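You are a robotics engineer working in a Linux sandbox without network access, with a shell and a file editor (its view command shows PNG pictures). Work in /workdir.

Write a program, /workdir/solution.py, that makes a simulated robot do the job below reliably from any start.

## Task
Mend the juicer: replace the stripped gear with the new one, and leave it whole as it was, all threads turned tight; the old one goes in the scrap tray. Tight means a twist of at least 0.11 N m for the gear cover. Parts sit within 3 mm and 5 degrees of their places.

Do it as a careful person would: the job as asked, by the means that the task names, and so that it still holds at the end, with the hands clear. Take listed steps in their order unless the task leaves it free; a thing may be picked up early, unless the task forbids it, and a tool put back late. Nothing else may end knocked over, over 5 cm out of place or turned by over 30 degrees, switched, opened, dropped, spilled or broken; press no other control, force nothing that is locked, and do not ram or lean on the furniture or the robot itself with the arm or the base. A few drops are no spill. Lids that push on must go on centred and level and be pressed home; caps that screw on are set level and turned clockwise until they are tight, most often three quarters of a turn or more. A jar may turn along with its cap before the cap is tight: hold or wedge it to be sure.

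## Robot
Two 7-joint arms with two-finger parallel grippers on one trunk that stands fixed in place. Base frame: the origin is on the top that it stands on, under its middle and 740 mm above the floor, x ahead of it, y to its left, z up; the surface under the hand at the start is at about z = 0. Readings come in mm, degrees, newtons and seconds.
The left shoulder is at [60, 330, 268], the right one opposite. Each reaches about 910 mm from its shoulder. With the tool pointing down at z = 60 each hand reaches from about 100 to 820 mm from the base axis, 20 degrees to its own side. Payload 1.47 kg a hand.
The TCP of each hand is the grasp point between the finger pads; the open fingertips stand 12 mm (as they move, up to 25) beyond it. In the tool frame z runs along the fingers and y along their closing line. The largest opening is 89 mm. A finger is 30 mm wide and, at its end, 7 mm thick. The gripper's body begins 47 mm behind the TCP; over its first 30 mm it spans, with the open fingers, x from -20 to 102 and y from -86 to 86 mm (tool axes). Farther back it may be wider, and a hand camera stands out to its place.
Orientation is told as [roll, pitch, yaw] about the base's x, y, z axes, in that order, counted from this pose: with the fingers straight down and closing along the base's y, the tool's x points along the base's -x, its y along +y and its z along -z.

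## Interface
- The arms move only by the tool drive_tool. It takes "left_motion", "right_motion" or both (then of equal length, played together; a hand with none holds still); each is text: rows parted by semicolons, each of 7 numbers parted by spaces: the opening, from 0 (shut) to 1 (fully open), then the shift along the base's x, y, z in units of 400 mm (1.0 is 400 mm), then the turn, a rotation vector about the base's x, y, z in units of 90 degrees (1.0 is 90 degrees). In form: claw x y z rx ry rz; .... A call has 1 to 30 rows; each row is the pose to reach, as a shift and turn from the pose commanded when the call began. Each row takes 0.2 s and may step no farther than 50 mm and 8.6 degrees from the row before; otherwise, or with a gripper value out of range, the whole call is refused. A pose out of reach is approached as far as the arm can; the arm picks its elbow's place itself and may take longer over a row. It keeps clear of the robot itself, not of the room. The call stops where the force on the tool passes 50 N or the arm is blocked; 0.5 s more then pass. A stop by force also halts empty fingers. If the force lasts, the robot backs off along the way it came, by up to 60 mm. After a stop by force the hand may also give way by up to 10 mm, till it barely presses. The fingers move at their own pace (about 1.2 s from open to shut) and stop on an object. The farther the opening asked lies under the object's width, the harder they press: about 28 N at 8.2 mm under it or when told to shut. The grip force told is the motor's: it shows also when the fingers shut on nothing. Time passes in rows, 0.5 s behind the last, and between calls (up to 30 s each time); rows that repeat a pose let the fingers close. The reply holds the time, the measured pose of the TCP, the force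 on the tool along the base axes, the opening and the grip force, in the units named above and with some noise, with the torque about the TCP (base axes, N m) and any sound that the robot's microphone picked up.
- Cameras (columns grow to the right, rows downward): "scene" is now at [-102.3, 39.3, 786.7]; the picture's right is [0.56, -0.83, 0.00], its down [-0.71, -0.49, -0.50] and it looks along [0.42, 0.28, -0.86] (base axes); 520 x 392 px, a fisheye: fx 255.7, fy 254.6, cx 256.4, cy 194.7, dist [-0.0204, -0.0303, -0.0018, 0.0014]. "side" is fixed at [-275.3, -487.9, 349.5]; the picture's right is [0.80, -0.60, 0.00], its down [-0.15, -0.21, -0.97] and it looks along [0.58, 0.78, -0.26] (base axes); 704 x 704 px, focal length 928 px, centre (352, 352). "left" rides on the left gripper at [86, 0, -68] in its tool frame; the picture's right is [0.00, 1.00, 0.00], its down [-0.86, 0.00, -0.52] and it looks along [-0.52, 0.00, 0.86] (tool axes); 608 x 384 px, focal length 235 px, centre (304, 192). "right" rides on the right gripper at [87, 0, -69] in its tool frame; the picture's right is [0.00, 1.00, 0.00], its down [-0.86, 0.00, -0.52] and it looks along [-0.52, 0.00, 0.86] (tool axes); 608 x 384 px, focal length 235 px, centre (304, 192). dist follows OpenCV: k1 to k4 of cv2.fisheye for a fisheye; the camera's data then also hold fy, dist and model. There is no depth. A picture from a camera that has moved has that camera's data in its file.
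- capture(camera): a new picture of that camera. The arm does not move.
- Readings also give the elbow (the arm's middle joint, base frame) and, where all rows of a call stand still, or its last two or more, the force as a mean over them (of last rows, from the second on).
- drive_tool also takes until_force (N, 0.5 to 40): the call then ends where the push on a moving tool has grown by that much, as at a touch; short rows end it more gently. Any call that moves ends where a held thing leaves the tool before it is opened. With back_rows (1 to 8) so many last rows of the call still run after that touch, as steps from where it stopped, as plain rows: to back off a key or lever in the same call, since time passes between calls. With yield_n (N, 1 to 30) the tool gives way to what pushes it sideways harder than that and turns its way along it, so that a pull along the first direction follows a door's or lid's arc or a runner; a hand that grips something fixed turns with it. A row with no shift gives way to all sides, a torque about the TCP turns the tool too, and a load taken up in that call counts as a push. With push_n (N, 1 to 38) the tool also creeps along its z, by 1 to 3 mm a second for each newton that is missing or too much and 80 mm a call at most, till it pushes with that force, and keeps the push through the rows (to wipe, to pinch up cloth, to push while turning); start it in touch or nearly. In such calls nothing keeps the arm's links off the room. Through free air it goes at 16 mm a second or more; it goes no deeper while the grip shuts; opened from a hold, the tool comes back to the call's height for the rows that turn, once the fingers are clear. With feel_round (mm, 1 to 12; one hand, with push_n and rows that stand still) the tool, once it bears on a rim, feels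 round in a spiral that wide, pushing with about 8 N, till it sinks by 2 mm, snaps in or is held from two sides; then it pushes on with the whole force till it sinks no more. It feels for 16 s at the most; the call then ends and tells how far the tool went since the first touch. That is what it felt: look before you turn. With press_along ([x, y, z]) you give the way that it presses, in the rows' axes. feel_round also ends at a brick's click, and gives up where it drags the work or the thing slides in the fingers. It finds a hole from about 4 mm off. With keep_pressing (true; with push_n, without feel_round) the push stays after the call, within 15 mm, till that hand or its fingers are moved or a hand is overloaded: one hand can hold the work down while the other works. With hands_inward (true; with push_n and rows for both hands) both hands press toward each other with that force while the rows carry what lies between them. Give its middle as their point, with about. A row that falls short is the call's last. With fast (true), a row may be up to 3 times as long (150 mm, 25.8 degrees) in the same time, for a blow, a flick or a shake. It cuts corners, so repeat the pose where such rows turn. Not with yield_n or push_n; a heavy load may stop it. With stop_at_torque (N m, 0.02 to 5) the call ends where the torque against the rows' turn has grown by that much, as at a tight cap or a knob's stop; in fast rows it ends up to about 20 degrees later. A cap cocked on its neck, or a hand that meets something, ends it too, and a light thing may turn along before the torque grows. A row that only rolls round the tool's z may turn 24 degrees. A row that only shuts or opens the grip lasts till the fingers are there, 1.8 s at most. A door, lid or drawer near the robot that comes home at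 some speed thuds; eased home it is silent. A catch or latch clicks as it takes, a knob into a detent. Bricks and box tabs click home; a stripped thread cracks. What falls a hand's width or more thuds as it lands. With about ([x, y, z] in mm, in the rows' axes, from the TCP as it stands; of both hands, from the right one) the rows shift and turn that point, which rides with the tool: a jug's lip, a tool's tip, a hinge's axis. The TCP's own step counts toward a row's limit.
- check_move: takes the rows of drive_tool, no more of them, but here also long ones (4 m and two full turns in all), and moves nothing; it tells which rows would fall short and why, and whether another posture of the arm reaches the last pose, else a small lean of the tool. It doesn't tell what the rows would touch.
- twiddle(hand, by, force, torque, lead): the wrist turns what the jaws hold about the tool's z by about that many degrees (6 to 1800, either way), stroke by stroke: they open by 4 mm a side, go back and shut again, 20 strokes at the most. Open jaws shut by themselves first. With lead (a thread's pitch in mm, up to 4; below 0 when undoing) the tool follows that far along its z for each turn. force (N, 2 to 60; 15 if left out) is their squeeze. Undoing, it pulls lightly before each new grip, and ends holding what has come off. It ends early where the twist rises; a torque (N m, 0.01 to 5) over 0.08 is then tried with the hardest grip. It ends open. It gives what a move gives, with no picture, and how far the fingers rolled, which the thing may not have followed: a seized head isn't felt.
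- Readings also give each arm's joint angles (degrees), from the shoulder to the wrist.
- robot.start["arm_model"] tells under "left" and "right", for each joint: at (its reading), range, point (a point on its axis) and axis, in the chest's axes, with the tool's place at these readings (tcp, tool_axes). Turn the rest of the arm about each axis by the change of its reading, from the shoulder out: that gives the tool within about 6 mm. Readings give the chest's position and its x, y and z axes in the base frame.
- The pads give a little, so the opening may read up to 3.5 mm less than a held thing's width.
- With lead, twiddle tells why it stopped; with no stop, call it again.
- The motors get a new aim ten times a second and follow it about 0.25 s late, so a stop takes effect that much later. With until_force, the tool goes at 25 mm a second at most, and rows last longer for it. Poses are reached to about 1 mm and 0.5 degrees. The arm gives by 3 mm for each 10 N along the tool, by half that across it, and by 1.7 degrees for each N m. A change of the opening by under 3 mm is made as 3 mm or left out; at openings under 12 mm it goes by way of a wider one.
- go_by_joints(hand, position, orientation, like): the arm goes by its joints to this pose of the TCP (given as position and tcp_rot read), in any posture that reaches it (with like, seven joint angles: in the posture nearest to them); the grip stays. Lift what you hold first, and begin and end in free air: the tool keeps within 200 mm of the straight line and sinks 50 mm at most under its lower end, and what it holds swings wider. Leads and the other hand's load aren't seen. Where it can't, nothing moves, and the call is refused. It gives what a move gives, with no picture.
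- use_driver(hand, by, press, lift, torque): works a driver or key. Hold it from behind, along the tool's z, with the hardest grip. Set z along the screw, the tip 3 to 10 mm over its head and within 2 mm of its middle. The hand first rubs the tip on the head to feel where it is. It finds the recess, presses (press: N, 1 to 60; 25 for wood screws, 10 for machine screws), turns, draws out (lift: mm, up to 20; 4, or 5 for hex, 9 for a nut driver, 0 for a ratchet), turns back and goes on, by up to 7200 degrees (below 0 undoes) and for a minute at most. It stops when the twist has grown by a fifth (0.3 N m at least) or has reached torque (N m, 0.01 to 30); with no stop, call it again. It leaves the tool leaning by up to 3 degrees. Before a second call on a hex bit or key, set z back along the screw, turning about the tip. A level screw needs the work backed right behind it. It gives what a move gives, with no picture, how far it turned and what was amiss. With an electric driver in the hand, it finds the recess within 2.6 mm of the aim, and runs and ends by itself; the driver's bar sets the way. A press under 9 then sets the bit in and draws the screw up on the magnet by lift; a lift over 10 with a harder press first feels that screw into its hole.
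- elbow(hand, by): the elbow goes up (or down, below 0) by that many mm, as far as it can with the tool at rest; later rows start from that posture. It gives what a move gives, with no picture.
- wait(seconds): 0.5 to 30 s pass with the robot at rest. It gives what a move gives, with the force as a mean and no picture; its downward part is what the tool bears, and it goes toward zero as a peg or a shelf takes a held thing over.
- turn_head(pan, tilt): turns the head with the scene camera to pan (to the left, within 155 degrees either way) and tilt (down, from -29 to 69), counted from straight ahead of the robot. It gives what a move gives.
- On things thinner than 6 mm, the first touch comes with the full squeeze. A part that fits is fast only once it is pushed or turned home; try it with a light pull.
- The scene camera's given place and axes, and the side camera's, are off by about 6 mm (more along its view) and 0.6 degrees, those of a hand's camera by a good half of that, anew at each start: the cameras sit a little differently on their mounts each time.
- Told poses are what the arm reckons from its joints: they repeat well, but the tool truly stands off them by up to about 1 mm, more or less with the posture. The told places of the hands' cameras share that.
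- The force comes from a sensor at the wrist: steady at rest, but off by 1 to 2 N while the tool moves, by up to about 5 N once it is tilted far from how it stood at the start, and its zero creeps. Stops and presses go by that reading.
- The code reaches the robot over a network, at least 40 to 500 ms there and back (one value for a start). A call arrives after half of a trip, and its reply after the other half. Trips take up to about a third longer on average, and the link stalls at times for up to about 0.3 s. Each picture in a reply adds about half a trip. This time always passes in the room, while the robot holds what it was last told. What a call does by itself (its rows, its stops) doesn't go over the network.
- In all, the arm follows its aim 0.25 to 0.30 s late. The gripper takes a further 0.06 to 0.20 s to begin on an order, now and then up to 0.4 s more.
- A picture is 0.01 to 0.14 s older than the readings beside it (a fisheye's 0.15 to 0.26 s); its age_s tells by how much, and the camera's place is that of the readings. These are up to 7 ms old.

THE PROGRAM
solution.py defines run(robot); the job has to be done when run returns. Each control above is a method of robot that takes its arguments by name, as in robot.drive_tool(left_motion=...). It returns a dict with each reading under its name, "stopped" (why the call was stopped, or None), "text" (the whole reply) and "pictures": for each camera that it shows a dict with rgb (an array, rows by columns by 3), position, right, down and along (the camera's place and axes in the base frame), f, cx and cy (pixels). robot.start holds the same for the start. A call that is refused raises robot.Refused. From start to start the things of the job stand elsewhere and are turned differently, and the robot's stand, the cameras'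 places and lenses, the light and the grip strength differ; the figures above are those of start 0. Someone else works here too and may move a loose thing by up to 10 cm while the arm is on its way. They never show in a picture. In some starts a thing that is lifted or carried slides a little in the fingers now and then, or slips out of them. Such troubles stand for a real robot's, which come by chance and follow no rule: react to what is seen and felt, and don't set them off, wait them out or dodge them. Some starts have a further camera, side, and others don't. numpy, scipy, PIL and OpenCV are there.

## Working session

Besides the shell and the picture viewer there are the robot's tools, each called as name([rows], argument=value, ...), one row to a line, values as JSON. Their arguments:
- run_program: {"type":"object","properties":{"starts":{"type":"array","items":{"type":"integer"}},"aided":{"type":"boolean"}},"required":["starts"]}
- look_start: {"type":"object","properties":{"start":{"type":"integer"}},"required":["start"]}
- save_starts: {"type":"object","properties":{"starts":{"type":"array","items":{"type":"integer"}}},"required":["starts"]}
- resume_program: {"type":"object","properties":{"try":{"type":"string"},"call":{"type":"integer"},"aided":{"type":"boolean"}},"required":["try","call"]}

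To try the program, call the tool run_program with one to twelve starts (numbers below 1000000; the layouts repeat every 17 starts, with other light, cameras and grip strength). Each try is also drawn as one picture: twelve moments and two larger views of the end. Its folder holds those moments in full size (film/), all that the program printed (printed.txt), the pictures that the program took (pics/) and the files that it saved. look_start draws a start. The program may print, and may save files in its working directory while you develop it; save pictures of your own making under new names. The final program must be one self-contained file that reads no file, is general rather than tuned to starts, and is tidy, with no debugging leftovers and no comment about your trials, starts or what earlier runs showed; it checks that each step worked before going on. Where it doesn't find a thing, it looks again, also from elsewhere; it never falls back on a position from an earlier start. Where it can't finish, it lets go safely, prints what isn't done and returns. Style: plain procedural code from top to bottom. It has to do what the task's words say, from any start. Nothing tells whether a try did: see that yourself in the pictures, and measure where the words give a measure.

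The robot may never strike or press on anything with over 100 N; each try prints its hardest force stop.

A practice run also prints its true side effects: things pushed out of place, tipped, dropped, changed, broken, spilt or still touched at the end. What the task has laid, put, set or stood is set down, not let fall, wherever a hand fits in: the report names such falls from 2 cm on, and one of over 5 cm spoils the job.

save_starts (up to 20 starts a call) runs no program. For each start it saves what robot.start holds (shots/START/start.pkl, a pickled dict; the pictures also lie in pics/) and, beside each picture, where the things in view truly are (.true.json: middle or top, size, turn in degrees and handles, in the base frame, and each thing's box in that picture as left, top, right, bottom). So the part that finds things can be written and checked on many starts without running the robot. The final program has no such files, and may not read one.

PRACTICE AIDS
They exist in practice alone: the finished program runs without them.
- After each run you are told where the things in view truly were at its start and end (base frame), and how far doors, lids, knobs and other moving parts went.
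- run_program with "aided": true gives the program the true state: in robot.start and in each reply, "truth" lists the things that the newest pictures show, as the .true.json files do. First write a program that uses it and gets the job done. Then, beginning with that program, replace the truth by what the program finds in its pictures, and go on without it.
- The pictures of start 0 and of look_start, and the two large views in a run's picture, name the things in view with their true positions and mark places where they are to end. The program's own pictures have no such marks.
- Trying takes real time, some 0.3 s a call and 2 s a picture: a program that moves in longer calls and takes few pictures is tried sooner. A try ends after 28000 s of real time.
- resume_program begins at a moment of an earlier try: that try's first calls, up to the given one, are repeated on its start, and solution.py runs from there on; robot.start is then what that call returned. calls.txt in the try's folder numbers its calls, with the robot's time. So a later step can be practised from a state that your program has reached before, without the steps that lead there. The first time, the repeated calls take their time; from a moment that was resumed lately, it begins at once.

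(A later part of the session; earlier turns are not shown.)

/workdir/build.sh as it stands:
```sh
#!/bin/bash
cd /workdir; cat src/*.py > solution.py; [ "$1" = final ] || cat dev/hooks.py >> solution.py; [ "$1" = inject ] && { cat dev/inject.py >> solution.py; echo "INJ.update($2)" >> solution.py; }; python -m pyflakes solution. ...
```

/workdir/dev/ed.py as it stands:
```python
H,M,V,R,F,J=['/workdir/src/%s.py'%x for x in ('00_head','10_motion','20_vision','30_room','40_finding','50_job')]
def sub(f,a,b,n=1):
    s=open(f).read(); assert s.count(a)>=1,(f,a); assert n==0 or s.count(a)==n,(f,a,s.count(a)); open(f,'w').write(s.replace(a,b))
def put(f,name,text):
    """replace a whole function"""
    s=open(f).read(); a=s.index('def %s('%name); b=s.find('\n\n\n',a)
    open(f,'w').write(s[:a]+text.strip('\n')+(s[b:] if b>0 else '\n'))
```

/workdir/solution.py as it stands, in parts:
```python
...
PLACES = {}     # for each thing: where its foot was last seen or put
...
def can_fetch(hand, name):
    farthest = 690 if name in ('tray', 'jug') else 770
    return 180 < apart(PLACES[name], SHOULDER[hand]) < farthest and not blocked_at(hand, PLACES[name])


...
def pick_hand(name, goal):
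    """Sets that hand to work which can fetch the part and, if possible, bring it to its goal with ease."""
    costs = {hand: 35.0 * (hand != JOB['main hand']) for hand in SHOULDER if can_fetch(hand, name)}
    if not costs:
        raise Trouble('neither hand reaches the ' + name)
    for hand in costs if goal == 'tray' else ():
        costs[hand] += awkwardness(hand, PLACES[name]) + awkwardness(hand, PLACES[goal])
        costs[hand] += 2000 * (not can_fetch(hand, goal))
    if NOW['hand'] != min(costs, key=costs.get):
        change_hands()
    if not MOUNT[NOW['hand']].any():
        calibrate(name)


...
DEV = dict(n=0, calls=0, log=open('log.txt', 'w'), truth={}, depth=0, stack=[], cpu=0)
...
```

```bash
cd /workdir; cat dev/slips.py; python dev/slips.py '04[1]_*' '03[189]_*' 2>&1 | tail -50
```

```text
import re,glob,sys
for f in sorted(sum([glob.glob('runs/%s/log.txt'%a) for a in sys.argv[1:]],[])):
    L=[l.strip() for l in open(f)]
    for i,l in enumerate(L):
        if l.startswith('#') and 'held thing left' in l:
            mv=[x for x in L[:i] if x.startswith('> move')][-1:]
            prev=[x for x in L[:i] if x.startswith('#') and 'drive' in x][-1]
            pos=lambda x: re.search(r'\)\) \[(.*?)\]',x)[1]
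            h=[x for x in L[i+1:i+4] if x.startswith('H')][:1]
            print(f[5:-8].replace('_start','s'),mv[0][7:] if mv else '', '|',pos(prev),'->',pos(l),'row',re.search(r'in row (\d+)',l)[1],'of',re.search(r'motion (\d+)',l)[1],'|',h[0].split('in tool')[1] if h else '', 'thud' if 'thud' in l else '')
038s209 cover base | 334.7, 84.0, 63.0 -> 335.2, 83.9, 80.5 row 4 of 4 |  [0.3 5.2 55.5] tilt 0 footz 0.0 
039s113 cone table | 181.4, 24.6, 221.1 -> 259.3, 159.8, 141.9 row 9 of 13 |  [9.7 -20.6 115.9] tilt 0 footz 0.0 thud
039s113 jug base | 335.3, -151.0, 62.4 -> 309.8, -136.4, 188.9 row 5 of 13 |  [51.2 19.5 163.1] tilt 0 footz 0.0 
039s114 jug base | 337.7, -101.0, 63.2 -> 330.8, -33.0, 214.3 row 5 of 12 |  [15.0 15.6 188.4] tilt 0 footz 0.0 
039s120 cover base | 282.5, 180.1, 267.8 -> 283.0, 180.7, 259.2 row 4 of 30 |  [43.5 -102.8 190.0] tilt 138 footz 4.0 
041s127 cover table | 409.4, -50.1, 86.0 -> 409.3, -50.0, 73.9 row 6 of 12 |  [1.9 -7.6 48.9] tilt 0 footz 0.0 
041s127 cover base | 331.0, -19.4, 82.3 -> 251.1, 140.4, 177.5 row 8 of 16 |  [-2.5 25.3 152.5] tilt 0 footz 0.0 
041s135 cover base | 139.7, -79.9, 81.0 -> 139.5, -80.2, 185.3 row 4 of 18 |  [3.3 -4.2 160.3] tilt 0 footz 0.0 
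041s147 cone base | 260.7, 159.8, 46.1 -> 260.0, 152.8, 168.4 row 5 of 12 |  [-14.7 -12.6 142.3] tilt 0 footz 0.0 
041s150 cover table | 405.0, -52.3, 148.3 -> 405.0, -52.7, 171.9 row 5 of 22 |  [-0.9 -0.3 80.9] tilt 0 footz 67.0 
041s150 cover base | 290.1, 84.8, 80.5 -> 321.0, 60.9, 200.3 row 4 of 13 |  [17.7 14.1 175.3] tilt 0 footz 0.0 
```

```bash
cd /workdir; ./build.sh; cat >> solution.py <<'E'
def awkwardness(hand, place): return 0.0 if hand == 'right' else 1.0
E
```

```text
1671 solution.py
```

run_program(starts=[116,99], aided=true)

```text
start 116: the program ran to its end; ended at 541 s after 316 calls; force stops 0; side effects: none; picture: runs/042_start116/film.png
truly, at the start (base frame, mm): juicer base middle [406.0, -54.0, 40.0], turned 138.0 degrees; new gear middle [135.0, 82.0, 10.0], turned 21.0 degrees; juice jug middle [398.0, -46.0, 115.0], turned 138.0 degrees; strainer middle [406.0, -54.0, 147.0], turned 138.0 degrees; juicing cone middle [406.0, -54.0, 165.0], turned 138.0 degrees; gear cover middle [406.0, -54.0, 87.0], turned 138.0 degrees; press scrap top [127.0, -57.0, 4.0], turned 132.0 degrees; juicer leaflet middle [369.0, -486.0, 133.0], turned 137.0 degrees; scrap tray middle [127.0, -57.0, 13.0], turned 132.0 degrees
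truly, at the end (base frame, mm): juicer base middle [406.0, -54.0, 40.0], turned 138.0 degrees; new gear middle [380.0, -31.0, 72.0], turned 97.0 degrees; juice jug middle [398.0, -47.0, 115.0], turned 139.0 degrees; strainer middle [406.0, -54.0, 147.0], turned 139.0 degrees; juicing cone middle [406.0, -54.0, 165.0], turned 107.0 degrees; gear cover middle [406.0, -54.0, 87.0], turned -176.0 degrees; stripped gear middle [129.0, -55.0, 14.0], turned 151.0 degrees; press scrap top [127.0, -57.0, 4.0], turned 132.0 degrees; scrap tray middle [127.0, -57.0, 13.0], turned 132.0 degrees
Done. The gear cover took a twist of 0.18 N m.
end 316 calls 42 pics 966 s real; cpu 16

start 99: the program ran to its end; ended at 610 s after 369 calls; force stops 0; side effects: none; picture: runs/042_start99/film.png
truly, at the start (base frame, mm): juicer base middle [406.0, -53.0, 40.0], turned 138.0 degrees; new gear middle [135.0, 82.0, 10.0], turned 21.0 degrees; juice jug middle [398.0, -46.0, 115.0], turned 138.0 degrees; strainer middle [406.0, -53.0, 147.0], turned 138.0 degrees; juicing cone middle [406.0, -53.0, 165.0], turned 138.0 degrees; gear cover middle [406.0, -53.0, 87.0], turned 138.0 degrees; press scrap top [127.0, -57.0, 4.0], turned 132.0 degrees; juicer leaflet middle [369.0, -486.0, 133.0], turned 137.0 degrees; scrap tray middle [127.0, -57.0, 13.0], turned 132.0 degrees
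truly, at the end (base frame, mm): juicer base middle [406.0, -53.0, 40.0], turned 138.0 degrees; new gear middle [381.0, -30.0, 72.0], turned 155.0 degrees; juice jug middle [399.0, -45.0, 115.0], turned 137.0 degrees; strainer middle [408.0, -52.0, 147.0], turned 138.0 degrees; juicing cone middle [406.0, -54.0, 165.0], turned 123.0 degrees; gear cover middle [406.0, -53.0, 87.0], turned 171.0 degrees; stripped gear middle [129.0, -62.0, 14.0], turned 49.0 degrees; press scrap top [127.0, -57.0, 4.0], turned 132.0 degrees; scrap tray middle [127.0, -57.0, 13.0], turned 132.0 degrees
#156 !! move old gear tray/put_in_tray the hand was stopped on its way: stopped in row 20 (right ha
Done. The gear cover took a twist of 0.18 N m.
end 369 calls 53 pics 1082 s real; cpu 19
```

```bash
cd /workdir; grep -h "leant on" runs/042_*/log.txt | cut -c1-300; grep -n "^> \|^   > " runs/042_start99/log.txt | sed -n 20,75p | tr '\n' ';' | sed 's/  */ /g'; echo; cat src/20_vision.py
```

```text
      #156 t258.2 drive ((right_motion 20)) [142.5, -77.6, 161.3] [-0.1, 0.5, -88.4] F [-0.2, 0.2, 0.0] M [-0.01, -0.02, -0.01] w 13.1 J7 -45.5 the right upper arm leant on something, up to 42 N | hardest press of base, trunk or arm so far: 39 N | stops so far: 1 | stopped in row 20 (right hand): th
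154: > unscrew ;244: > lift ;247: > put_aside ;259: > check_part cover;268:> move drive gear table;269: > grip drive gear;280: > lift ;283: > put_aside ;295: > check_part drive gear;303:> move old gear tray;304: > grip old gear;316: > lift ;319: > put_in_tray ;326:> recover old gear;327: > free_the_hand ;341: > find_again old gear;345: > check_part old gear;353: > examine base;360:> move old gear tray;361: > change_hands ;367: > calibrate old gear;387: > grip old gear;398: > lift ;401: > put_in_tray ;417: > check_part old gear;425:> move new gear base;426: > change_hands ;432: > grip new gear;443: > lift ;446: > bring_to_seat ;470: > let_go 62;474: > check_part new gear;483:> move drive gear base;484: > grip drive gear;501: > lift ;504: > bring_to_seat ;524: > let_go 70;528: > check_part drive gear;536:> move cover base;537: > grip cover;548: > lift ;551: > bring_to_seat ;567: > screw_tight ;667: > let_go 62;671: > check_part cover;679:> move jug base;680: > grip jug;694: > lift ;698: > bring_to_seat ;710: > let_go 89;715: > check_part jug;725:> move cone base;726: > grip cone;737: > lift ;740: > bring_to_seat ;754: > let_go 139;
# ---------------------------------------------------------------- pictures

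def make_view(picture, camera):
    """A picture with its camera's pose, its colours sorted into kinds and the fingers blanked."""
    u, _, vt = np.linalg.svd(np.array([picture['right'], picture['down'], picture['along']], float))
    rgb = np.asarray(picture['rgb'], np.float32)
    view = dict(picture, camera=camera, rgb=rgb, axes=u @ vt, at=np.array(picture['position'], float))
    view['clear'] = np.ones(rgb.shape[:2], np.uint8)
    if camera != 'scene':
        opening = NOW[camera + '_width']
        tip = fingertip(opening)
        for side in (-1, 1):
            corners = [(x, side * (opening / 2 + y), z) for x in (-18, 18)
                       for y, z in ((-2, tip + 3), (11, tip + 3), (-2, -30), (22, -20), (55, -47))]
            place, turn = tool_pose(camera)
            blank(view, place + np.array(corners) @ turn.T)
        view['clear'][-14:] = 0
    sort_colours(view)
    return view


def blank(view, points):
    """Marks what lies behind the convex body with these corners as not seen."""
    pixels = np.clip(project(view, points), -2000, 2000).astype(np.int32)
    cv2.fillConvexPoly(view['clear'], cv2.convexHull(pixels), 0)


def sort_colours(view):
    """Colours are judged against the table's own, which takes out the light and the camera's cast."""
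    smooth = cv2.GaussianBlur(view['rgb'], (0, 0), 1.0)
    logs = np.log(smooth + 4)
    tint = np.dstack([logs[..., 1] - logs[..., 0], logs[..., 1] - logs[..., 2], logs.mean(2)])
    lit = smooth[..., 1] > 16
    green = (tint[..., 0] + tint[..., 1]) / 2
    likely = (smooth[..., 1] > 30) & (tint[..., 0] > -0.17) & (abs(tint[..., 1] - tint[..., 0] - 0.1) < 0.42)
    level = np.percentile(green[likely], 92) if likely.any() else 0.15
    for _ in range(4):
        cloth = likely & (abs(green - level) < 0.04)
        level = green[cloth].mean() if cloth.any() else level
    table = np.median(tint[cloth], axis=0) if cloth.any() else np.array([0.1, 0.2, 4.5])
    red, blue, light = np.moveaxis(tint - table, 2, 0)
    bare = lit & (red + blue > -0.11) & (red > -0.09) & (red < 0.16) & (blue < 0.16)
    grey = ~bare & (abs(red + 0.14) < 0.17) & (abs(blue + 0.08) < 0.2)
    warm = blue > 0.04 + 0.6 * np.maximum(-red - 0.5, 0)
    washed_out = (smooth[..., 0] > 235) & (blue > 0.1)
    view['is'] = {'table': bare, 'orange': lit & (red < -0.32) & warm | washed_out,
                  'red': lit & (red < -0.45) & ~warm, 'yellow': lit & (red < -0.2) & (blue > 0.14) | washed_out,
                  'brass': lit & (red < 0.05) & (blue > 0.1),
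                  'grey': grey, 'white': grey & (light > 0.1), 'dark': ~bare & (light < 0.15) & (red > -0.35)}


def project(view, points, mount=None):
    """Pixels of points in the base frame; mount is the camera's offset and turn on its mount."""
    mount = MOUNT[view['camera']] if mount is None else mount
    local = ((points - view['at']) @ view['axes'].T - mount[:3]) @ cv2.Rodrigues(np.radians(mount[3:]))[0]
    depth = np.maximum(local[..., 2], 1.0)
    x, y = local[..., 0] / depth, local[..., 1] / depth
    if view.get('model') == 'fisheye':
        radius = np.hypot(x, y) + 1e-9
        angle = np.arctan(radius)
        scale = angle * (1 + sum(k * angle ** (2 * i + 2) for i, k in enumerate(view['dist']))) / radius
        scale = np.where(angle < 1.15, scale, 1e3)
        x, y = x * scale, y * scale
    pixels = np.stack([view['cx'] + view['f'] * x, view['cy'] + view.get('fy', view['f']) * y], -1) - 0.5
    return np.where(local[..., 2:] > 1.0, pixels, -1e4)


def sample(image, pixels, method=cv2.INTER_LINEAR):
    """The image's values at a two-dimensional array of pixels; zero outside it."""
    pixels = np.clip(pixels, -1e4, 1e4).astype(np.float32)
    return cv2.remap(image.astype(np.float32), pixels[..., 0], pixels[..., 1], method)


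def plane(centre, span, step, z):
    """A square grid of points on a level plane."""
    ticks = np.arange(-round(span / step), round(span / step) + 1) * step
    x, y = np.meshgrid(centre[0] + ticks, centre[1] + ticks, indexing='ij')
    return np.dstack([x, y, np.full(x.shape, float(z))])


def ring(radius, z, count=72):
    angles = np.linspace(0, 2 * np.pi, count, endpoint=False)
    return np.c_[radius * np.cos(angles), radius * np.sin(angles), np.full(count, float(z))]


def patches(view, colour, radius, z, centre, span, around=None):
    """Round patches of a colour on a level plane, best first, as (score, place).

    The score is the share of the colour inside, times the share of other colours (or of around) outside.
    """
    step = max(radius / 8, span / 220)
    grid = plane(centre, span + 1.6 * radius, step, z)
    pixels = project(view, grid)
    seen = sample(view['clear'], pixels)
    inner = sample(view['is'][colour], pixels) * seen
    outer = seen - inner if around is None else sample(view['is'][around], pixels) * seen
    reach = np.linalg.norm(plane((0, 0), 1.6 * radius + 8, step, 0), axis=2)
    disc = (reach < 0.9 * radius) & (reach >= (0.55 * radius if colour == 'orange' else 0))
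    band = (reach > 1.15 * radius + 2) & (reach < 1.5 * radius + 6)
    shares = []
    for layer, kernel in ((inner, disc), (outer, band)):
        kernel = (kernel / kernel.sum()).astype(np.float32)
        shares.append(cv2.filter2D(layer, -1, kernel) / np.maximum(cv2.filter2D(seen, -1, kernel), 0.6))
    score = cv2.GaussianBlur(shares[0] * shares[1], (0, 0), 1.5)
    score[np.linalg.norm(grid[..., :2] - centre[:2], axis=2) > span] = 0
    peaks = (score == ndimage.maximum_filter(score, int(2 * radius / step) | 1)) & (score > 0.2)
    return sorted(zip(score[peaks], grid[peaks]), key=lambda peak: -peak[0])


def outline(view, shape, foot):
    """Points on a part's visible contours (from its foot), their outward normals in the picture, and signs."""
    points, normals, signs = [], [], []
    for sign, rings in shape:
        body = np.vstack([ring(*each) for each in rings])
        pixels = project(view, foot + body)
        hull = cv2.convexHull(pixels.astype(np.float32), returnPoints=False)[:, 0]
        hull = np.r_[hull, hull[0]]
        sides = np.diff(pixels[hull], axis=0)
        lengths = np.linalg.norm(sides, axis=1) + 1e-9
        walked = np.r_[0, np.cumsum(lengths)]
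        count = int(np.clip(walked[-1] / 3, 12, 110))
        stops = (np.arange(count) + 0.5) / count * walked[-1]
        side = np.searchsorted(walked, stops) - 1
        share = ((stops - walked[side]) / lengths[side])[:, None]
        points.append(body[hull[side]] * (1 - share) + body[hull[side + 1]] * share)
        normals.append(np.c_[sides[side, 1], -sides[side, 0]] / lengths[side, None])
        signs.append(np.full(count, sign))
    return np.vstack(points), np.vstack(normals), np.concatenate(signs)


def edge_strength(view, pixels, normals, signs):
    """How strongly the picture changes along the normals: darker outward for sign 1, lighter for -1."""
    if 'slopes' not in view:
        smooth = np.sqrt(cv2.GaussianBlur(view['rgb'], (0, 0), 0.7) + 6)
        view['slopes'] = [cv2.Sobel(smooth, cv2.CV_32F, 1 - axis, axis, ksize=1) for axis in (0, 1)]
    change = sum(sample(view['slopes'][axis], pixels, cv2.INTER_CUBIC) * normals[:, None, None, axis]
                 for axis in (0, 1))
    signed = -change.mean(2) * signs[:, None]
    either = np.sqrt((change ** 2).mean(2))
    return np.where(signs[:, None] == 0, either, np.maximum(signed, 0))


def edge_points(view, shape, foot, reach, mount=None):
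    """The picture's edges near a part's contours: model points, normals, edge pixels, and how many were sought."""
    points, normals, signs = outline(view, shape, foot)
    pixels = project(view, foot + points, mount)
    offsets = np.arange(-reach - 0.5, reach + 0.51, 0.25)
    probes = pixels[:, None] + normals[:, None] * offsets[None, :, None]
    seen = sample(view['clear'], probes).min(1) > 0.99
    strength = edge_strength(view, probes, normals, signs)
    best = strength.argmax(1)
    good = seen & (best > 0) & (best < len(offsets) - 1) & (strength.max(1) > 0.15)
    before, at, after = (strength[good, best[good] + k] for k in (-1, 0, 1))
    shift = offsets[best[good]] + 0.125 * (before - after) / np.minimum(before - 2 * at + after, -1e-6)
    edges = pixels[good] + normals[good] * shift[:, None]
    return points[good], normals[good], edges, max(seen.sum(), 0.5 * len(seen))


def misfit(view, foot, edges, mount=None):
    points, normals, pixels, _ = edges
    return ((project(view, foot + points, mount) - pixels) * normals).sum(1)


def fit_part(view, shape, foot, span=10.0, rise=0.0):
    """Fits a part's contours near a place, its height within about rise: (share of the contour found, foot)."""
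    points, normals, signs = outline(view, shape, foot)
    best = -1
    for lift in np.arange(-(rise // 3), rise // 3 + 1) * 3:
        places = plane(foot, span, max(0.8, span / 14), foot[2] + lift).reshape(-1, 3)
        pixels = project(view, places[None] + points[:, None])
        support = np.tanh(edge_strength(view, pixels, normals, signs) / 0.8) * sample(view['clear'], pixels)
        if support.mean(0).max() > best:
            best, found = support.mean(0).max(), places[support.mean(0).argmax()]
    give = np.array([0.01, 0.01, 1 / max(rise, 0.01)])
    for reach in (2.5, 1.5):
        edges = edge_points(view, shape, found, reach)
        if len(edges[0]) < 12:
            return 0.0, found
        found = least_squares(lambda place: np.r_[misfit(view, place, edges), (place - foot) * give],
                              found, loss='soft_l1', f_scale=0.3).x
    return (abs(misfit(view, found, edges)) < 0.9).sum() / edges[3], found


def find_bore(view, foot, span):
    """Looks for the dark bore in a small gear's top: (how much darker it is than all round it, the gear's foot)."""
    grid = plane(foot, span + 4, 0.25, foot[2] + BORE_HEIGHT)
    light = np.log(sample(cv2.GaussianBlur(view['rgb'].mean(2), (0, 0), 0.6), project(view, grid)) + 5)
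    reach = np.linalg.norm(plane((0, 0), 4, 0.25, 0), axis=2)
    core, rim = reach < 1.5, abs(reach - 3.5) < 0.2
    inside = cv2.filter2D(light, -1, core / core.sum())
    depth = np.where(apart(grid, foot) < span, cv2.erode(light, rim.astype(np.uint8)) - inside, -1)
    near = apart(grid, grid.reshape(-1, 3)[depth.argmax()]) < 3
    weights = np.maximum(np.percentile(light[near], 60) - light, 0) * near + 1e-9 * near
    return depth.max(), at_height((grid * weights[..., None]).sum((0, 1)) / weights.sum(), foot[2])


def fit_gear(view, foot, span):
    """Fits a small gear near a place: (share of its rim that stands out, foot)."""
    depth, foot = find_bore(view, foot, span)
    inner, outer = (np.log(sample(view['rgb'], project(view, foot + ring(radius, z))[None])[0] + 5)
                    for radius, z in ((13, 6), (21, 3)))
    return (abs(inner - outer).max(1) > 0.15).mean() * (depth > 0.06), foot
```

```bash
cd /workdir; grep -h "^DROP" runs/*/log.txt | awk '{ $1=""; print }' | sed 's/ #.*//' | sort | awk '{print}' | cut -c1-70 | column -c 220; echo; python dev/slips.py '0[0-4]*_*' 2>&1 | awk -F'|' '{print $1 "|" $3}' | cut -c1-100 | column -c 220
```

```text
bash: column: command not found
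bash: column: command not found
```

```bash
cd /workdir; grep -h "^DROP" runs/*/log.txt | sed 's/^DROP //; s/ #.*//' | sort | cut -c1-60 | paste - - - ; echo; python dev/slips.py '0[0-4]*_*' 2>&1 | awk -F'|' '{print $1 "|" $3}' | sed 's/  */ /g; s/footz/z/' | cut -c1-80 | paste - -; ls -d runs/0[12]*_* runs/03*_* runs/04*_* | wc -l
```

```text
cone h114 r151 -> tilt 0 z0 r138 d13	cone h174 r145 -> tilt 127 z-24 r138 d6	cone h174 r156 -> tilt 0 z0 r125 d31
cone h177 r147 -> tilt 127 z-22 r378 d254	cone h178 r117 -> tilt 44 z128 r27 d90	cone h181 r88 -> tilt 0 z139 r1 d87
cone h23 r188 -> tilt 0 z0 r188 d1	cover h143 r284 -> tilt 0 z0 r257 d51	drive gear h206 r117 -> tilt 102 z-31 r191 d75
drive gear h22 r143 -> tilt 0 z0 r148 d5	drive gear h46 r143 -> tilt 102 z-28 r227 d94	drive gear h86 r180 -> tilt 102 z-24 r102 d132
drive gear h94 r140 -> tilt 102 z-28 r188 d52	drive gear h96 r58 -> tilt 102 z-26 r212 d155	jug h120 r179 -> tilt 0 z44 r191 d37
jug h144 r305 -> tilt 6 z38 r287 d19	jug h182 r139 -> tilt 0 z0 r207 d71	jug h183 r141 -> tilt 180 z0 r276 d143
jug h184 r176 -> tilt 18 z-9 r403 d314	jug h186 r119 -> tilt 0 z3 r325 d260	jug h187 r92 -> tilt 44 z107 r22 d76
jug h50 r179 -> tilt 5 z40 r177 d24	jug h53 r178 -> tilt 0 z44 r200 d24	jug h54 r179 -> tilt 0 z44 r191 d32
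old gear h132 r178 -> tilt 0 z0 r100 d80	old gear h26 r220 -> tilt 0 z4 r216 d6	

015s0 | [0.9 -0.2 94.4] tilt 0 z 67.0 	016s0 | [74.5 0.2 116.7] tilt 0 z 89.0 
019s13 jug table | [73.1 -0.4 87.6] tilt 0 z 89.0 	019s13 jug table | 
019s22 cover table | [2.3 27.3 67.1] tilt 0 z 0.0 	019s23 jug table | [73.1 -0.4 57.9] tilt 0 z 89.0 
019s6 cone base | [0.4 0.4 127.2] tilt 0 z 0.0 	022s22 jug base | [66.7 1.3 156.2] tilt 0 z 0.0 
022s23 cone table | [10.8 -156.9 146.1] tilt 0 z 0.0 thud	022s26 cover table | [-0.8 -0.6 132.1] tilt 0 z 67.0 
022s32 cover table | [-0.5 0.4 86.6] tilt 0 z 67.0 	026s51 cover table | [-1.1 -4.0 62.8] tilt 0 z 0.0 
027s61 new gear base | [-29.4 -8.2 89.0] tilt 0 z 0.0 thud	028s67 cover table | [-0.6 -0.1 165.9] tilt 0 z 67.0 
029s76 jug table | [74.7 -0.4 65.5] tilt 0 z 89.0 	029s76 cover table | [-0.6 -0.3 139.9] tilt 1 z 66.0 
030s76 cover base | [-24.6 105.8 239.3] tilt 151 z -22.0 	030s88 cone table | [0.2 1.9 81.1] tilt 0 z 0.0 thud
030s90 cover table | [9.5 18.8 62.2] tilt 0 z 0.0 	038s209 cover base | [0.3 5.2 55.5] tilt 0 z 0.0 
039s113 cone table | [9.7 -20.6 115.9] tilt 0 z 0.0 thud	039s113 jug base | [51.2 19.5 163.1] tilt 0 z 0.0 
039s114 jug base | [15.0 15.6 188.4] tilt 0 z 0.0 	039s120 cover base | [43.5 -102.8 190.0] tilt 138 z 4.0 
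041s127 cover table | [1.9 -7.6 48.9] tilt 0 z 0.0 	041s127 cover base | [-2.5 25.3 152.5] tilt 0 z 0.0 
041s135 cover base | [3.3 -4.2 160.3] tilt 0 z 0.0 	041s147 cone base | [-14.7 -12.6 142.3] tilt 0 z 0.0 
041s150 cover table | [-0.9 -0.3 80.9] tilt 0 z 67.0 	041s150 cover base | [17.7 14.1 175.3] tilt 0 z 0.0 
188
```

```bash
cd /workdir; cat > /tmp/e.py <<'E'
exec(open('dev/ed.py').read())
sub(J,'''    for hand in costs if goal == 'tray' else ():
        costs[hand] += awkwardness(hand, PLACES[name]) + awkwardness(hand, PLACES[goal])
        costs[hand] += 2000 * (not can_fetch(hand, goal))
''','''    if goal == 'tray':
        for hand in costs:
            costs[hand] += awkwardness(hand, PLACES[name]) + awkwardness(hand, PLACES[goal])
            costs[hand] += 0 if can_fetch(hand, goal) else 2000
''')
for f in (H,M,V,R,F,J):
    s=open(f).read().rstrip('\n')+'\n'; open(f,'w').write(s)
E
python /tmp/e.py; ./build.sh final; awk 'length>120' solution.py | wc -l; python - <<'E'
import re,ast
s=open('/workdir/solution.py').read()
print('triple blanks',len(re.findall(r'\n\n\n\n',s)))
t=ast.parse(s)
names=[n.name for n in t.body if isinstance(n,ast.FunctionDef)]+[x.id for n in t.body if isinstance(n,ast.Assign) for x in n.targets if isinstance(x,ast.Name)]
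print('unused',[n for n in names if len(re.findall(r'\b%s\b'%n,s))<2])
print(re.findall(r'.*(?:open\(|pickle|truth|DEV|debug|trial|start \d|layout|sleep).*',s))
E
grep -n "print(" solution.py; grep -n "^# ---" solution.py; md5sum solution.py
```

```text
1584 solution.py
0
triple blanks 0
unused ['run']
[]
1558:        print('Not done: the stripped gear is not in the scrap tray.')
1560:        print('Not done: not fitted or not tight: %s.' % ', '.join(missing))
1562:        print('Done. The gear cover took a twist of %.2f N m.' % JOB['twist'])
1583:            print('Stopped because %s.' % trouble)
92:# ---------------------------------------------------------------- arms
249:# ---------------------------------------------------------------- pictures
453:# ---------------------------------------------------------------- free space
749:# ---------------------------------------------------------------- finding things
1020:# ---------------------------------------------------------------- picking up and setting down
1158:# ---------------------------------------------------------------- the cover's thread
1272:# ---------------------------------------------------------------- building up
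1348:# ---------------------------------------------------------------- mishaps
1413:# ---------------------------------------------------------------- the job
35b18c27dcd1c476e3e9468d42544b71  solution.py
```

run_program(starts=[216,217,218,219,220,221,222,223,224,225,226,227])

```text
start 216: the program ran to its end; ended at 482 s after 311 calls; force stops 0; side effects: none; picture: runs/043_start216/film.png
truly, at the start (base frame, mm): juicer base middle [347.0, 184.0, 40.0], turned -108.0 degrees; new gear middle [95.0, -49.0, 10.0], turned -167.0 degrees; juice jug middle [344.0, 174.0, 115.0], turned -108.0 degrees; strainer middle [347.0, 184.0, 147.0], turned -108.0 degrees; juicing cone middle [347.0, 184.0, 165.0], turned -108.0 degrees; gear cover middle [347.0, 184.0, 87.0], turned -108.0 degrees; press scrap top [206.0, 39.0, 4.0], turned 110.0 degrees; juicer leaflet middle [659.0, 142.0, 133.0], turned -141.0 degrees
truly, at the end (base frame, mm): juicer base middle [347.0, 184.0, 40.0], turned -108.0 degrees; new gear middle [336.0, 152.0, 72.0], turned 179.0 degrees; juice jug middle [344.0, 174.0, 115.0], turned -109.0 degrees; strainer middle [348.0, 184.0, 147.0], turned -109.0 degrees; juicing cone middle [347.0, 184.0, 165.0], turned 117.0 degrees; gear cover middle [347.0, 184.0, 87.0], turned -60.0 degrees; stripped gear middle [211.0, 41.0, 14.0], turned -107.0 degrees; press scrap top [206.0, 39.0, 4.0], turned 110.0 degrees; scrap tray middle [206.0, 39.0, 13.0], turned 110.0 degrees; juicer leaflet middle [659.0, 142.0, 133.0], turned -141.0 degrees
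Done. The gear cover took a twist of 0.19 N m.

start 217: the program ran to its end; ended at 474 s after 307 calls; force stops 0; side effects: none; picture: runs/043_start217/film.png
truly, at the start (base frame, mm): juicer base middle [328.0, -125.0, 40.0], turned 90.0 degrees; new gear middle [139.0, -89.0, 10.0], turned 149.0 degrees; juice jug middle [328.0, -114.0, 115.0], turned 90.0 degrees; strainer middle [328.0, -125.0, 147.0], turned 90.0 degrees; juicing cone middle [328.0, -125.0, 165.0], turned 90.0 degrees; gear cover middle [328.0, -125.0, 87.0], turned 90.0 degrees; press scrap top [159.0, 52.0, 4.0], turned -144.0 degrees; juicer leaflet middle [314.0, -588.0, 133.0], turned 147.0 degrees; scrap tray middle [159.0, 52.0, 13.0], turned -144.0 degrees
truly, at the end (base frame, mm): juicer base middle [328.0, -125.0, 40.0], turned 90.0 degrees; new gear middle [328.0, -91.0, 72.0], turned 75.0 degrees; juice jug middle [330.0, -115.0, 115.0], turned 91.0 degrees; strainer middle [330.0, -126.0, 147.0], turned 91.0 degrees; juicing cone middle [328.0, -125.0, 165.0], turned 89.0 degrees; gear cover middle [328.0, -125.0, 87.0], turned -59.0 degrees; stripped gear middle [156.0, 49.0, 13.0], turned 165.0 degrees; press scrap top [159.0, 52.0, 4.0], turned -144.0 degrees; scrap tray middle [159.0, 52.0, 13.0], turned -144.0 degrees
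Done. The gear cover took a twist of 0.20 N m.

start 218: the program ran to its end; ended at 493 s after 306 calls; force stops 0; side effects: none; picture: runs/043_start218/film.png
truly, at the start (base frame, mm): juicer base middle [406.0, -53.0, 40.0], turned 138.0 degrees; new gear middle [135.0, 82.0, 10.0], turned 21.0 degrees; juice jug middle [398.0, -46.0, 115.0], turned 138.0 degrees; strainer middle [406.0, -53.0, 147.0], turned 138.0 degrees; juicing cone middle [406.0, -53.0, 165.0], turned 138.0 degrees; gear cover middle [406.0, -53.0, 87.0], turned 138.0 degrees; press scrap top [127.0, -57.0, 4.0], turned 132.0 degrees; juicer leaflet middle [369.0, -486.0, 133.0], turned 137.0 degrees
truly, at the end (base frame, mm): juicer base middle [406.0, -54.0, 40.0], turned 138.0 degrees; new gear middle [381.0, -31.0, 72.0], turned -41.0 degrees; juice jug middle [398.0, -46.0, 115.0], turned 138.0 degrees; strainer middle [406.0, -54.0, 147.0], turned 138.0 degrees; juicing cone middle [406.0, -54.0, 165.0], turned 136.0 degrees; gear cover middle [406.0, -54.0, 87.0], turned -25.0 degrees; stripped gear middle [128.0, -63.0, 14.0], turned 166.0 degrees; press scrap top [127.0, -57.0, 4.0], turned 132.0 degrees; scrap tray middle [127.0, -57.0, 13.0], turned 132.0 degrees
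Done. The gear cover took a twist of 0.19 N m.

start 219: the program ran to its end; ended at 680 s after 489 calls; force stops 0; side effects: none; picture: runs/043_start219/film.png
truly, at the start (base frame, mm): juicer base middle [193.0, 58.0, 40.0], turned -52.0 degrees; new gear middle [109.0, -83.0, 10.0], turned -84.0 degrees; juice jug middle [199.0, 49.0, 115.0], turned -52.0 degrees; strainer middle [193.0, 58.0, 147.0], turned -52.0 degrees; juicing cone middle [193.0, 58.0, 165.0], turned -52.0 degrees; gear cover middle [193.0, 58.0, 87.0], turned -52.0 degrees; press scrap top [192.0, -216.0, 4.0], turned 104.0 degrees; juicer leaflet middle [573.0, 262.0, 133.0], turned -88.0 degrees; scrap tray middle [192.0, -216.0, 13.0], turned 104.0 degrees
truly, at the end (base frame, mm): juicer base middle [193.0, 58.0, 40.0], turned -52.0 degrees; new gear middle [214.0, 31.0, 72.0], turned 80.0 degrees; drive gear middle [193.0, 58.0, 122.0], turned 51.0 degrees; juice jug middle [372.0, 1.0, 26.0], turned -52.0 degrees; strainer middle [366.0, 10.0, 58.0], turned -52.0 degrees; juicing cone middle [290.0, 175.0, 26.0], turned -52.0 degrees; gear cover middle [200.0, -117.0, 26.0], turned -155.0 degrees; stripped gear middle [190.0, -214.0, 14.0], turned 142.0 degrees; press scrap top [192.0, -216.0, 4.0], turned 104.0 degrees; scrap tray middle [192.0, -216.0, 13.0], turned 104.0 degrees; ring gear middle [220.0, -400.0, 29.0], turned -90.0 degrees; wear plate middle [175.0, -460.0, 23.0], turned -90.0 degrees; planet carrier middle [265.0, -460.0, 23.0], turned -90.0 degrees
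Stopped because the cover is not where it was.
Not done: not fitted or not tight: cover, jug, cone.

start 220: the program ran to its end; ended at 505 s after 357 calls; force stops 0; side effects: none; picture: runs/043_start220/film.png
truly, at the start (base frame, mm): juicer base middle [133.0, 186.0, 40.0], turned -30.0 degrees; new gear middle [271.0, -18.0, 10.0], turned -83.0 degrees; juice jug middle [142.0, 181.0, 115.0], turned -30.0 degrees; strainer middle [133.0, 186.0, 147.0], turned -30.0 degrees; juicing cone middle [133.0, 186.0, 165.0], turned -30.0 degrees; gear cover middle [133.0, 186.0, 87.0], turned -30.0 degrees; press scrap top [342.0, 130.0, 4.0], turned -73.0 degrees; nylon planet gear middle [467.0, 424.0, 19.0], turned 45.0 degrees; steel planet gear middle [502.0, 460.0, 19.0], turned 45.0 degrees; planet carrier middle [421.0, 371.0, 23.0], turned 45.0 degrees; nylon planet gear middle [502.0, 389.0, 19.0], turned 45.0 degrees; steel planet gear middle [537.0, 424.0, 19.0], turned 45.0 degrees; drill nose middle [651.0, 509.0, 67.0], turned 45.0 degrees; gear board middle [474.0, 361.0, 12.0], turned 135.0 degrees; ring gear middle [410.0, 297.0, 29.0], turned 45.0 degrees; nylon planet gear middle [537.0, 354.0, 19.0], turned 45.0 degrees
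truly, at the end (base frame, mm): juicer base middle [133.0, 186.0, 40.0], turned -30.0 degrees; new gear middle [162.0, 169.0, 72.0], turned -83.0 degrees; juice jug middle [142.0, 179.0, 115.0], turned -31.0 degrees; strainer middle [132.0, 185.0, 147.0], turned -31.0 degrees; juicing cone middle [133.0, 186.0, 165.0], turned -30.0 degrees; gear cover middle [133.0, 186.0, 87.0], turned -87.0 degrees; stripped gear middle [340.0, 132.0, 14.0], turned -30.0 degrees; press scrap top [342.0, 130.0, 4.0], turned -73.0 degrees; scrap tray middle [342.0, 130.0, 13.0], turned -73.0 degrees; ring gear middle [410.0, 297.0, 29.0], turned 45.0 degrees; planet carrier middle [421.0, 371.0, 23.0], turned 45.0 degrees; juicer leaflet middle [-234.0, 13.0, 133.0], turned 50.0 degrees; wear plate middle [484.0, 308.0, 23.0], turned 45.0 degrees
Done. The gear cover took a twist of 0.19 N m.

start 221: the program ran to its end; ended at 484 s after 307 calls; force stops 0; side effects: none; picture: runs/043_start221/film.png
truly, at the start (base frame, mm): juicer base middle [311.0, 192.0, 40.0], turned -115.0 degrees; new gear middle [165.0, 159.0, 10.0], turned -47.0 degrees; juice jug middle [306.0, 182.0, 115.0], turned -115.0 degrees; strainer middle [311.0, 192.0, 147.0], turned -115.0 degrees; juicing cone middle [311.0, 192.0, 165.0], turned -115.0 degrees; gear cover middle [311.0, 192.0, 87.0], turned -115.0 degrees; press scrap top [185.0, -50.0, 4.0], turned -90.0 degrees; juicer leaflet middle [464.0, 534.0, 133.0], turned -85.0 degrees; scrap tray middle [185.0, -50.0, 13.0], turned -90.0 degrees; ring gear middle [220.0, -200.0, 29.0], turned -90.0 degrees
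truly, at the end (base frame, mm): juicer base middle [311.0, 192.0, 40.0], turned -115.0 degrees; new gear middle [296.0, 161.0, 72.0], turned 58.0 degrees; juice jug middle [306.0, 182.0, 115.0], turned -116.0 degrees; strainer middle [311.0, 192.0, 147.0], turned -116.0 degrees; juicing cone middle [311.0, 192.0, 165.0], turned -115.0 degrees; gear cover middle [311.0, 192.0, 87.0], turned -67.0 degrees; stripped gear middle [184.0, -48.0, 13.0], turned -175.0 degrees; press scrap top [185.0, -50.0, 4.0], turned -90.0 degrees; scrap tray middle [185.0, -50.0, 13.0], turned -90.0 degrees; juicer leaflet middle [464.0, 534.0, 133.0], turned -85.0 degrees
Done. The gear cover took a twist of 0.18 N m.

start 222: the program ran to its end; ended at 532 s after 348 calls; force stops 0; side effects: none; picture: runs/043_start222/film.png
truly, at the start (base frame, mm): juicer base middle [284.0, 180.0, 40.0], turned -60.0 degrees; new gear middle [43.0, 108.0, 10.0], turned 102.0 degrees; juice jug middle [289.0, 171.0, 115.0], turned -60.0 degrees; strainer middle [284.0, 180.0, 147.0], turned -60.0 degrees; juicing cone middle [284.0, 180.0, 165.0], turned -60.0 degrees; gear cover middle [284.0, 180.0, 87.0], turned -60.0 degrees; press scrap top [185.0, -50.0, 4.0], turned -90.0 degrees; juicer leaflet middle [546.0, 422.0, 133.0], turned -90.0 degrees; scrap tray middle [185.0, -50.0, 13.0], turned -90.0 degrees
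truly, at the end (base frame, mm): juicer base middle [284.0, 180.0, 40.0], turned -60.0 degrees; new gear middle [301.0, 151.0, 72.0], turned 132.0 degrees; drive gear middle [284.0, 180.0, 122.0], turned -64.0 degrees; juice jug middle [355.0, 0.0, 26.0], turned -60.0 degrees; strainer middle [350.0, 10.0, 58.0], turned -60.0 degrees; juicing cone middle [155.0, 117.0, 26.0], turned -60.0 degrees; gear cover middle [299.0, 244.0, 60.0], turned 138.0 degrees; stripped gear middle [184.0, -55.0, 14.0], turned -60.0 degrees; press scrap top [185.0, -50.0, 4.0], turned -90.0 degrees; scrap tray middle [185.0, -50.0, 13.0], turned -90.0 degrees; ring gear middle [220.0, -200.0, 29.0], turned -90.0 degrees; planet carrier middle [265.0, -260.0, 23.0], turned -90.0 degrees; wear plate middle [175.0, -260.0, 23.0], turned -90.0 degrees; gear board middle [220.0, -290.0, 12.0], turned 0.0 degrees; nylon planet gear middle [270.0, -330.0, 19.0], turned -90.0 degrees; nylon planet gear middle [220.0, -330.0, 19.0], turned -90.0 degrees
Stopped because the hand cannot get there.
Not done: not fitted or not tight: cover, jug, cone.

start 223: the program ran to its end; ended at 604 s after 350 calls; force stops 0; side effects: none; picture: runs/043_start223/film.png
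truly, at the start (base frame, mm): juicer base middle [403.0, -263.0, 40.0], turned -134.0 degrees; new gear middle [151.0, -245.0, 10.0], turned 99.0 degrees; juice jug middle [396.0, -271.0, 115.0], turned -134.0 degrees; strainer middle [403.0, -263.0, 147.0], turned -134.0 degrees; juicing cone middle [403.0, -263.0, 165.0], turned -134.0 degrees; gear cover middle [403.0, -263.0, 87.0], turned -134.0 degrees; press scrap top [235.0, -400.0, 4.0], turned -90.0 degrees; ring gear middle [270.0, -550.0, 29.0], turned -90.0 degrees; scrap tray middle [235.0, -400.0, 13.0], turned -90.0 degrees; juicer leaflet middle [576.0, 110.0, 133.0], turned -106.0 degrees; planet carrier middle [315.0, -610.0, 23.0], turned -90.0 degrees; wear plate middle [225.0, -610.0, 23.0], turned -90.0 degrees
truly, at the end (base frame, mm): juicer base middle [403.0, -263.0, 40.0], turned -134.0 degrees; new gear middle [380.0, -287.0, 72.0], turned -90.0 degrees; juice jug middle [396.0, -270.0, 115.0], turned -134.0 degrees; strainer middle [404.0, -262.0, 147.0], turned -134.0 degrees; juicing cone middle [404.0, -262.0, 165.0], turned 151.0 degrees; gear cover middle [403.0, -263.0, 87.0], turned 5.0 degrees; stripped gear middle [238.0, -399.0, 14.0], turned -103.0 degrees; press scrap top [235.0, -400.0, 4.0], turned -90.0 degrees; scrap tray middle [235.0, -400.0, 13.0], turned -90.0 degrees; ring gear middle [270.0, -550.0, 29.0], turned -90.0 degrees; planet carrier middle [315.0, -610.0, 23.0], turned -90.0 degrees; juicer leaflet middle [576.0, 110.0, 133.0], turned -106.0 degrees
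Done. The gear cover took a twist of 0.18 N m.

start 224: the program ran to its end; ended at 441 s after 306 calls; force stops 0; side effects: none; picture: runs/043_start224/film.png
truly, at the start (base frame, mm): juicer base middle [241.0, 227.0, 40.0], turned -93.0 degrees; new gear middle [142.0, 119.0, 10.0], turned -168.0 degrees; juice jug middle [240.0, 216.0, 115.0], turned -93.0 degrees; strainer middle [241.0, 227.0, 147.0], turned -93.0 degrees; juicing cone middle [241.0, 227.0, 165.0], turned -93.0 degrees; gear cover middle [241.0, 227.0, 87.0], turned -93.0 degrees; press scrap top [185.0, -50.0, 4.0], turned -90.0 degrees; juicer leaflet middle [483.0, 534.0, 133.0], turned -87.0 degrees
truly, at the end (base frame, mm): juicer base middle [241.0, 227.0, 40.0], turned -93.0 degrees; new gear middle [239.0, 193.0, 72.0], turned 147.0 degrees; juice jug middle [240.0, 216.0, 115.0], turned -93.0 degrees; strainer middle [241.0, 227.0, 147.0], turned -93.0 degrees; juicing cone middle [241.0, 227.0, 165.0], turned -92.0 degrees; gear cover middle [241.0, 227.0, 87.0], turned -89.0 degrees; stripped gear middle [189.0, -55.0, 14.0], turned -93.0 degrees; press scrap top [185.0, -50.0, 4.0], turned -90.0 degrees; scrap tray middle [185.0, -50.0, 13.0], turned -90.0 degrees; juicer leaflet middle [483.0, 534.0, 133.0], turned -87.0 degrees
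Done. The gear cover took a twist of 0.19 N m.

start 225: the program ran to its end; ended at 539 s after 311 calls; force stops 0; side effects: none; picture: runs/043_start225/film.png
truly, at the start (base frame, mm): juicer base middle [311.0, 186.0, 40.0], turned -97.0 degrees; new gear middle [144.0, 164.0, 10.0], turned -107.0 degrees; juice jug middle [310.0, 175.0, 115.0], turned -97.0 degrees; strainer middle [311.0, 186.0, 147.0], turned -97.0 degrees; juicing cone middle [311.0, 186.0, 165.0], turned -97.0 degrees; gear cover middle [311.0, 186.0, 87.0], turned -97.0 degrees; press scrap top [185.0, -50.0, 4.0], turned -90.0 degrees; juicer leaflet middle [422.0, 544.0, 133.0], turned -85.0 degrees; scrap tray middle [185.0, -50.0, 13.0], turned -90.0 degrees
truly, at the end (base frame, mm): juicer base middle [311.0, 186.0, 40.0], turned -97.0 degrees; new gear middle [307.0, 152.0, 72.0], turned -92.0 degrees; juice jug middle [310.0, 175.0, 115.0], turned -97.0 degrees; strainer middle [311.0, 186.0, 147.0], turned -97.0 degrees; juicing cone middle [311.0, 186.0, 165.0], turned -97.0 degrees; gear cover middle [311.0, 186.0, 87.0], turned -46.0 degrees; stripped gear middle [190.0, -47.0, 13.0], turned -97.0 degrees; press scrap top [185.0, -50.0, 4.0], turned -90.0 degrees; scrap tray middle [185.0, -50.0, 13.0], turned -90.0 degrees; juicer leaflet middle [422.0, 544.0, 133.0], turned -85.0 degrees
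Done. The gear cover took a twist of 0.19 N m.

start 226: the program ran to its end; ended at 476 s after 319 calls; force stops 0; side effects: none; picture: runs/043_start226/film.png
truly, at the start (base frame, mm): juicer base middle [335.0, -194.0, 40.0], turned 77.0 degrees; new gear middle [284.0, -51.0, 10.0], turned 12.0 degrees; juice jug middle [338.0, -184.0, 115.0], turned 77.0 degrees; strainer middle [335.0, -194.0, 147.0], turned 77.0 degrees; juicing cone middle [335.0, -194.0, 165.0], turned 77.0 degrees; gear cover middle [335.0, -194.0, 87.0], turned 77.0 degrees; press scrap top [148.0, -77.0, 4.0], turned -136.0 degrees; juicer leaflet middle [246.0, -584.0, 133.0], turned 124.0 degrees; scrap tray middle [148.0, -77.0, 13.0], turned -136.0 degrees
truly, at the end (base frame, mm): juicer base middle [335.0, -194.0, 40.0], turned 77.0 degrees; new gear middle [343.0, -161.0, 72.0], turned -3.0 degrees; juice jug middle [339.0, -183.0, 115.0], turned 77.0 degrees; strainer middle [336.0, -194.0, 147.0], turned 77.0 degrees; juicing cone middle [335.0, -194.0, 165.0], turned 0.0 degrees; gear cover middle [335.0, -194.0, 87.0], turned -84.0 degrees; stripped gear middle [148.0, -76.0, 13.0], turned 91.0 degrees; press scrap top [148.0, -77.0, 4.0], turned -136.0 degrees; scrap tray middle [148.0, -77.0, 13.0], turned -136.0 degrees; juicer leaflet middle [246.0, -584.0, 133.0], turned 124.0 degrees
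Done. The gear cover took a twist of 0.18 N m.

start 227: the program ran to its end; ended at 513 s after 302 calls; force stops 0; side effects: none; picture: runs/043_start227/film.png
truly, at the start (base frame, mm): juicer base middle [310.0, -61.0, 40.0], turned 74.0 degrees; new gear middle [332.0, -243.0, 10.0], turned 148.0 degrees; juice jug middle [313.0, -51.0, 115.0], turned 74.0 degrees; strainer middle [310.0, -61.0, 147.0], turned 74.0 degrees; juicing cone middle [310.0, -61.0, 165.0], turned 74.0 degrees; gear cover middle [310.0, -61.0, 87.0], turned 74.0 degrees; press scrap top [165.0, 46.0, 4.0], turned -142.0 degrees; scrap tray middle [165.0, 46.0, 13.0], turned -142.0 degrees
truly, at the end (base frame, mm): juicer base middle [310.0, -61.0, 40.0], turned 74.0 degrees; new gear middle [320.0, -29.0, 72.0], turned 164.0 degrees; juice jug middle [314.0, -51.0, 115.0], turned 73.0 degrees; strainer middle [311.0, -61.0, 147.0], turned 73.0 degrees; juicing cone middle [310.0, -61.0, 165.0], turned 74.0 degrees; gear cover middle [310.0, -61.0, 87.0], turned -69.0 degrees; stripped gear middle [161.0, 42.0, 14.0], turned 59.0 degrees; press scrap top [165.0, 46.0, 4.0], turned -142.0 degrees; scrap tray middle [165.0, 46.0, 13.0], turned -142.0 degrees; ring gear middle [-14.0, 127.0, 29.0], turned 135.0 degrees
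Done. The gear cover took a twist of 0.15 N m.
```

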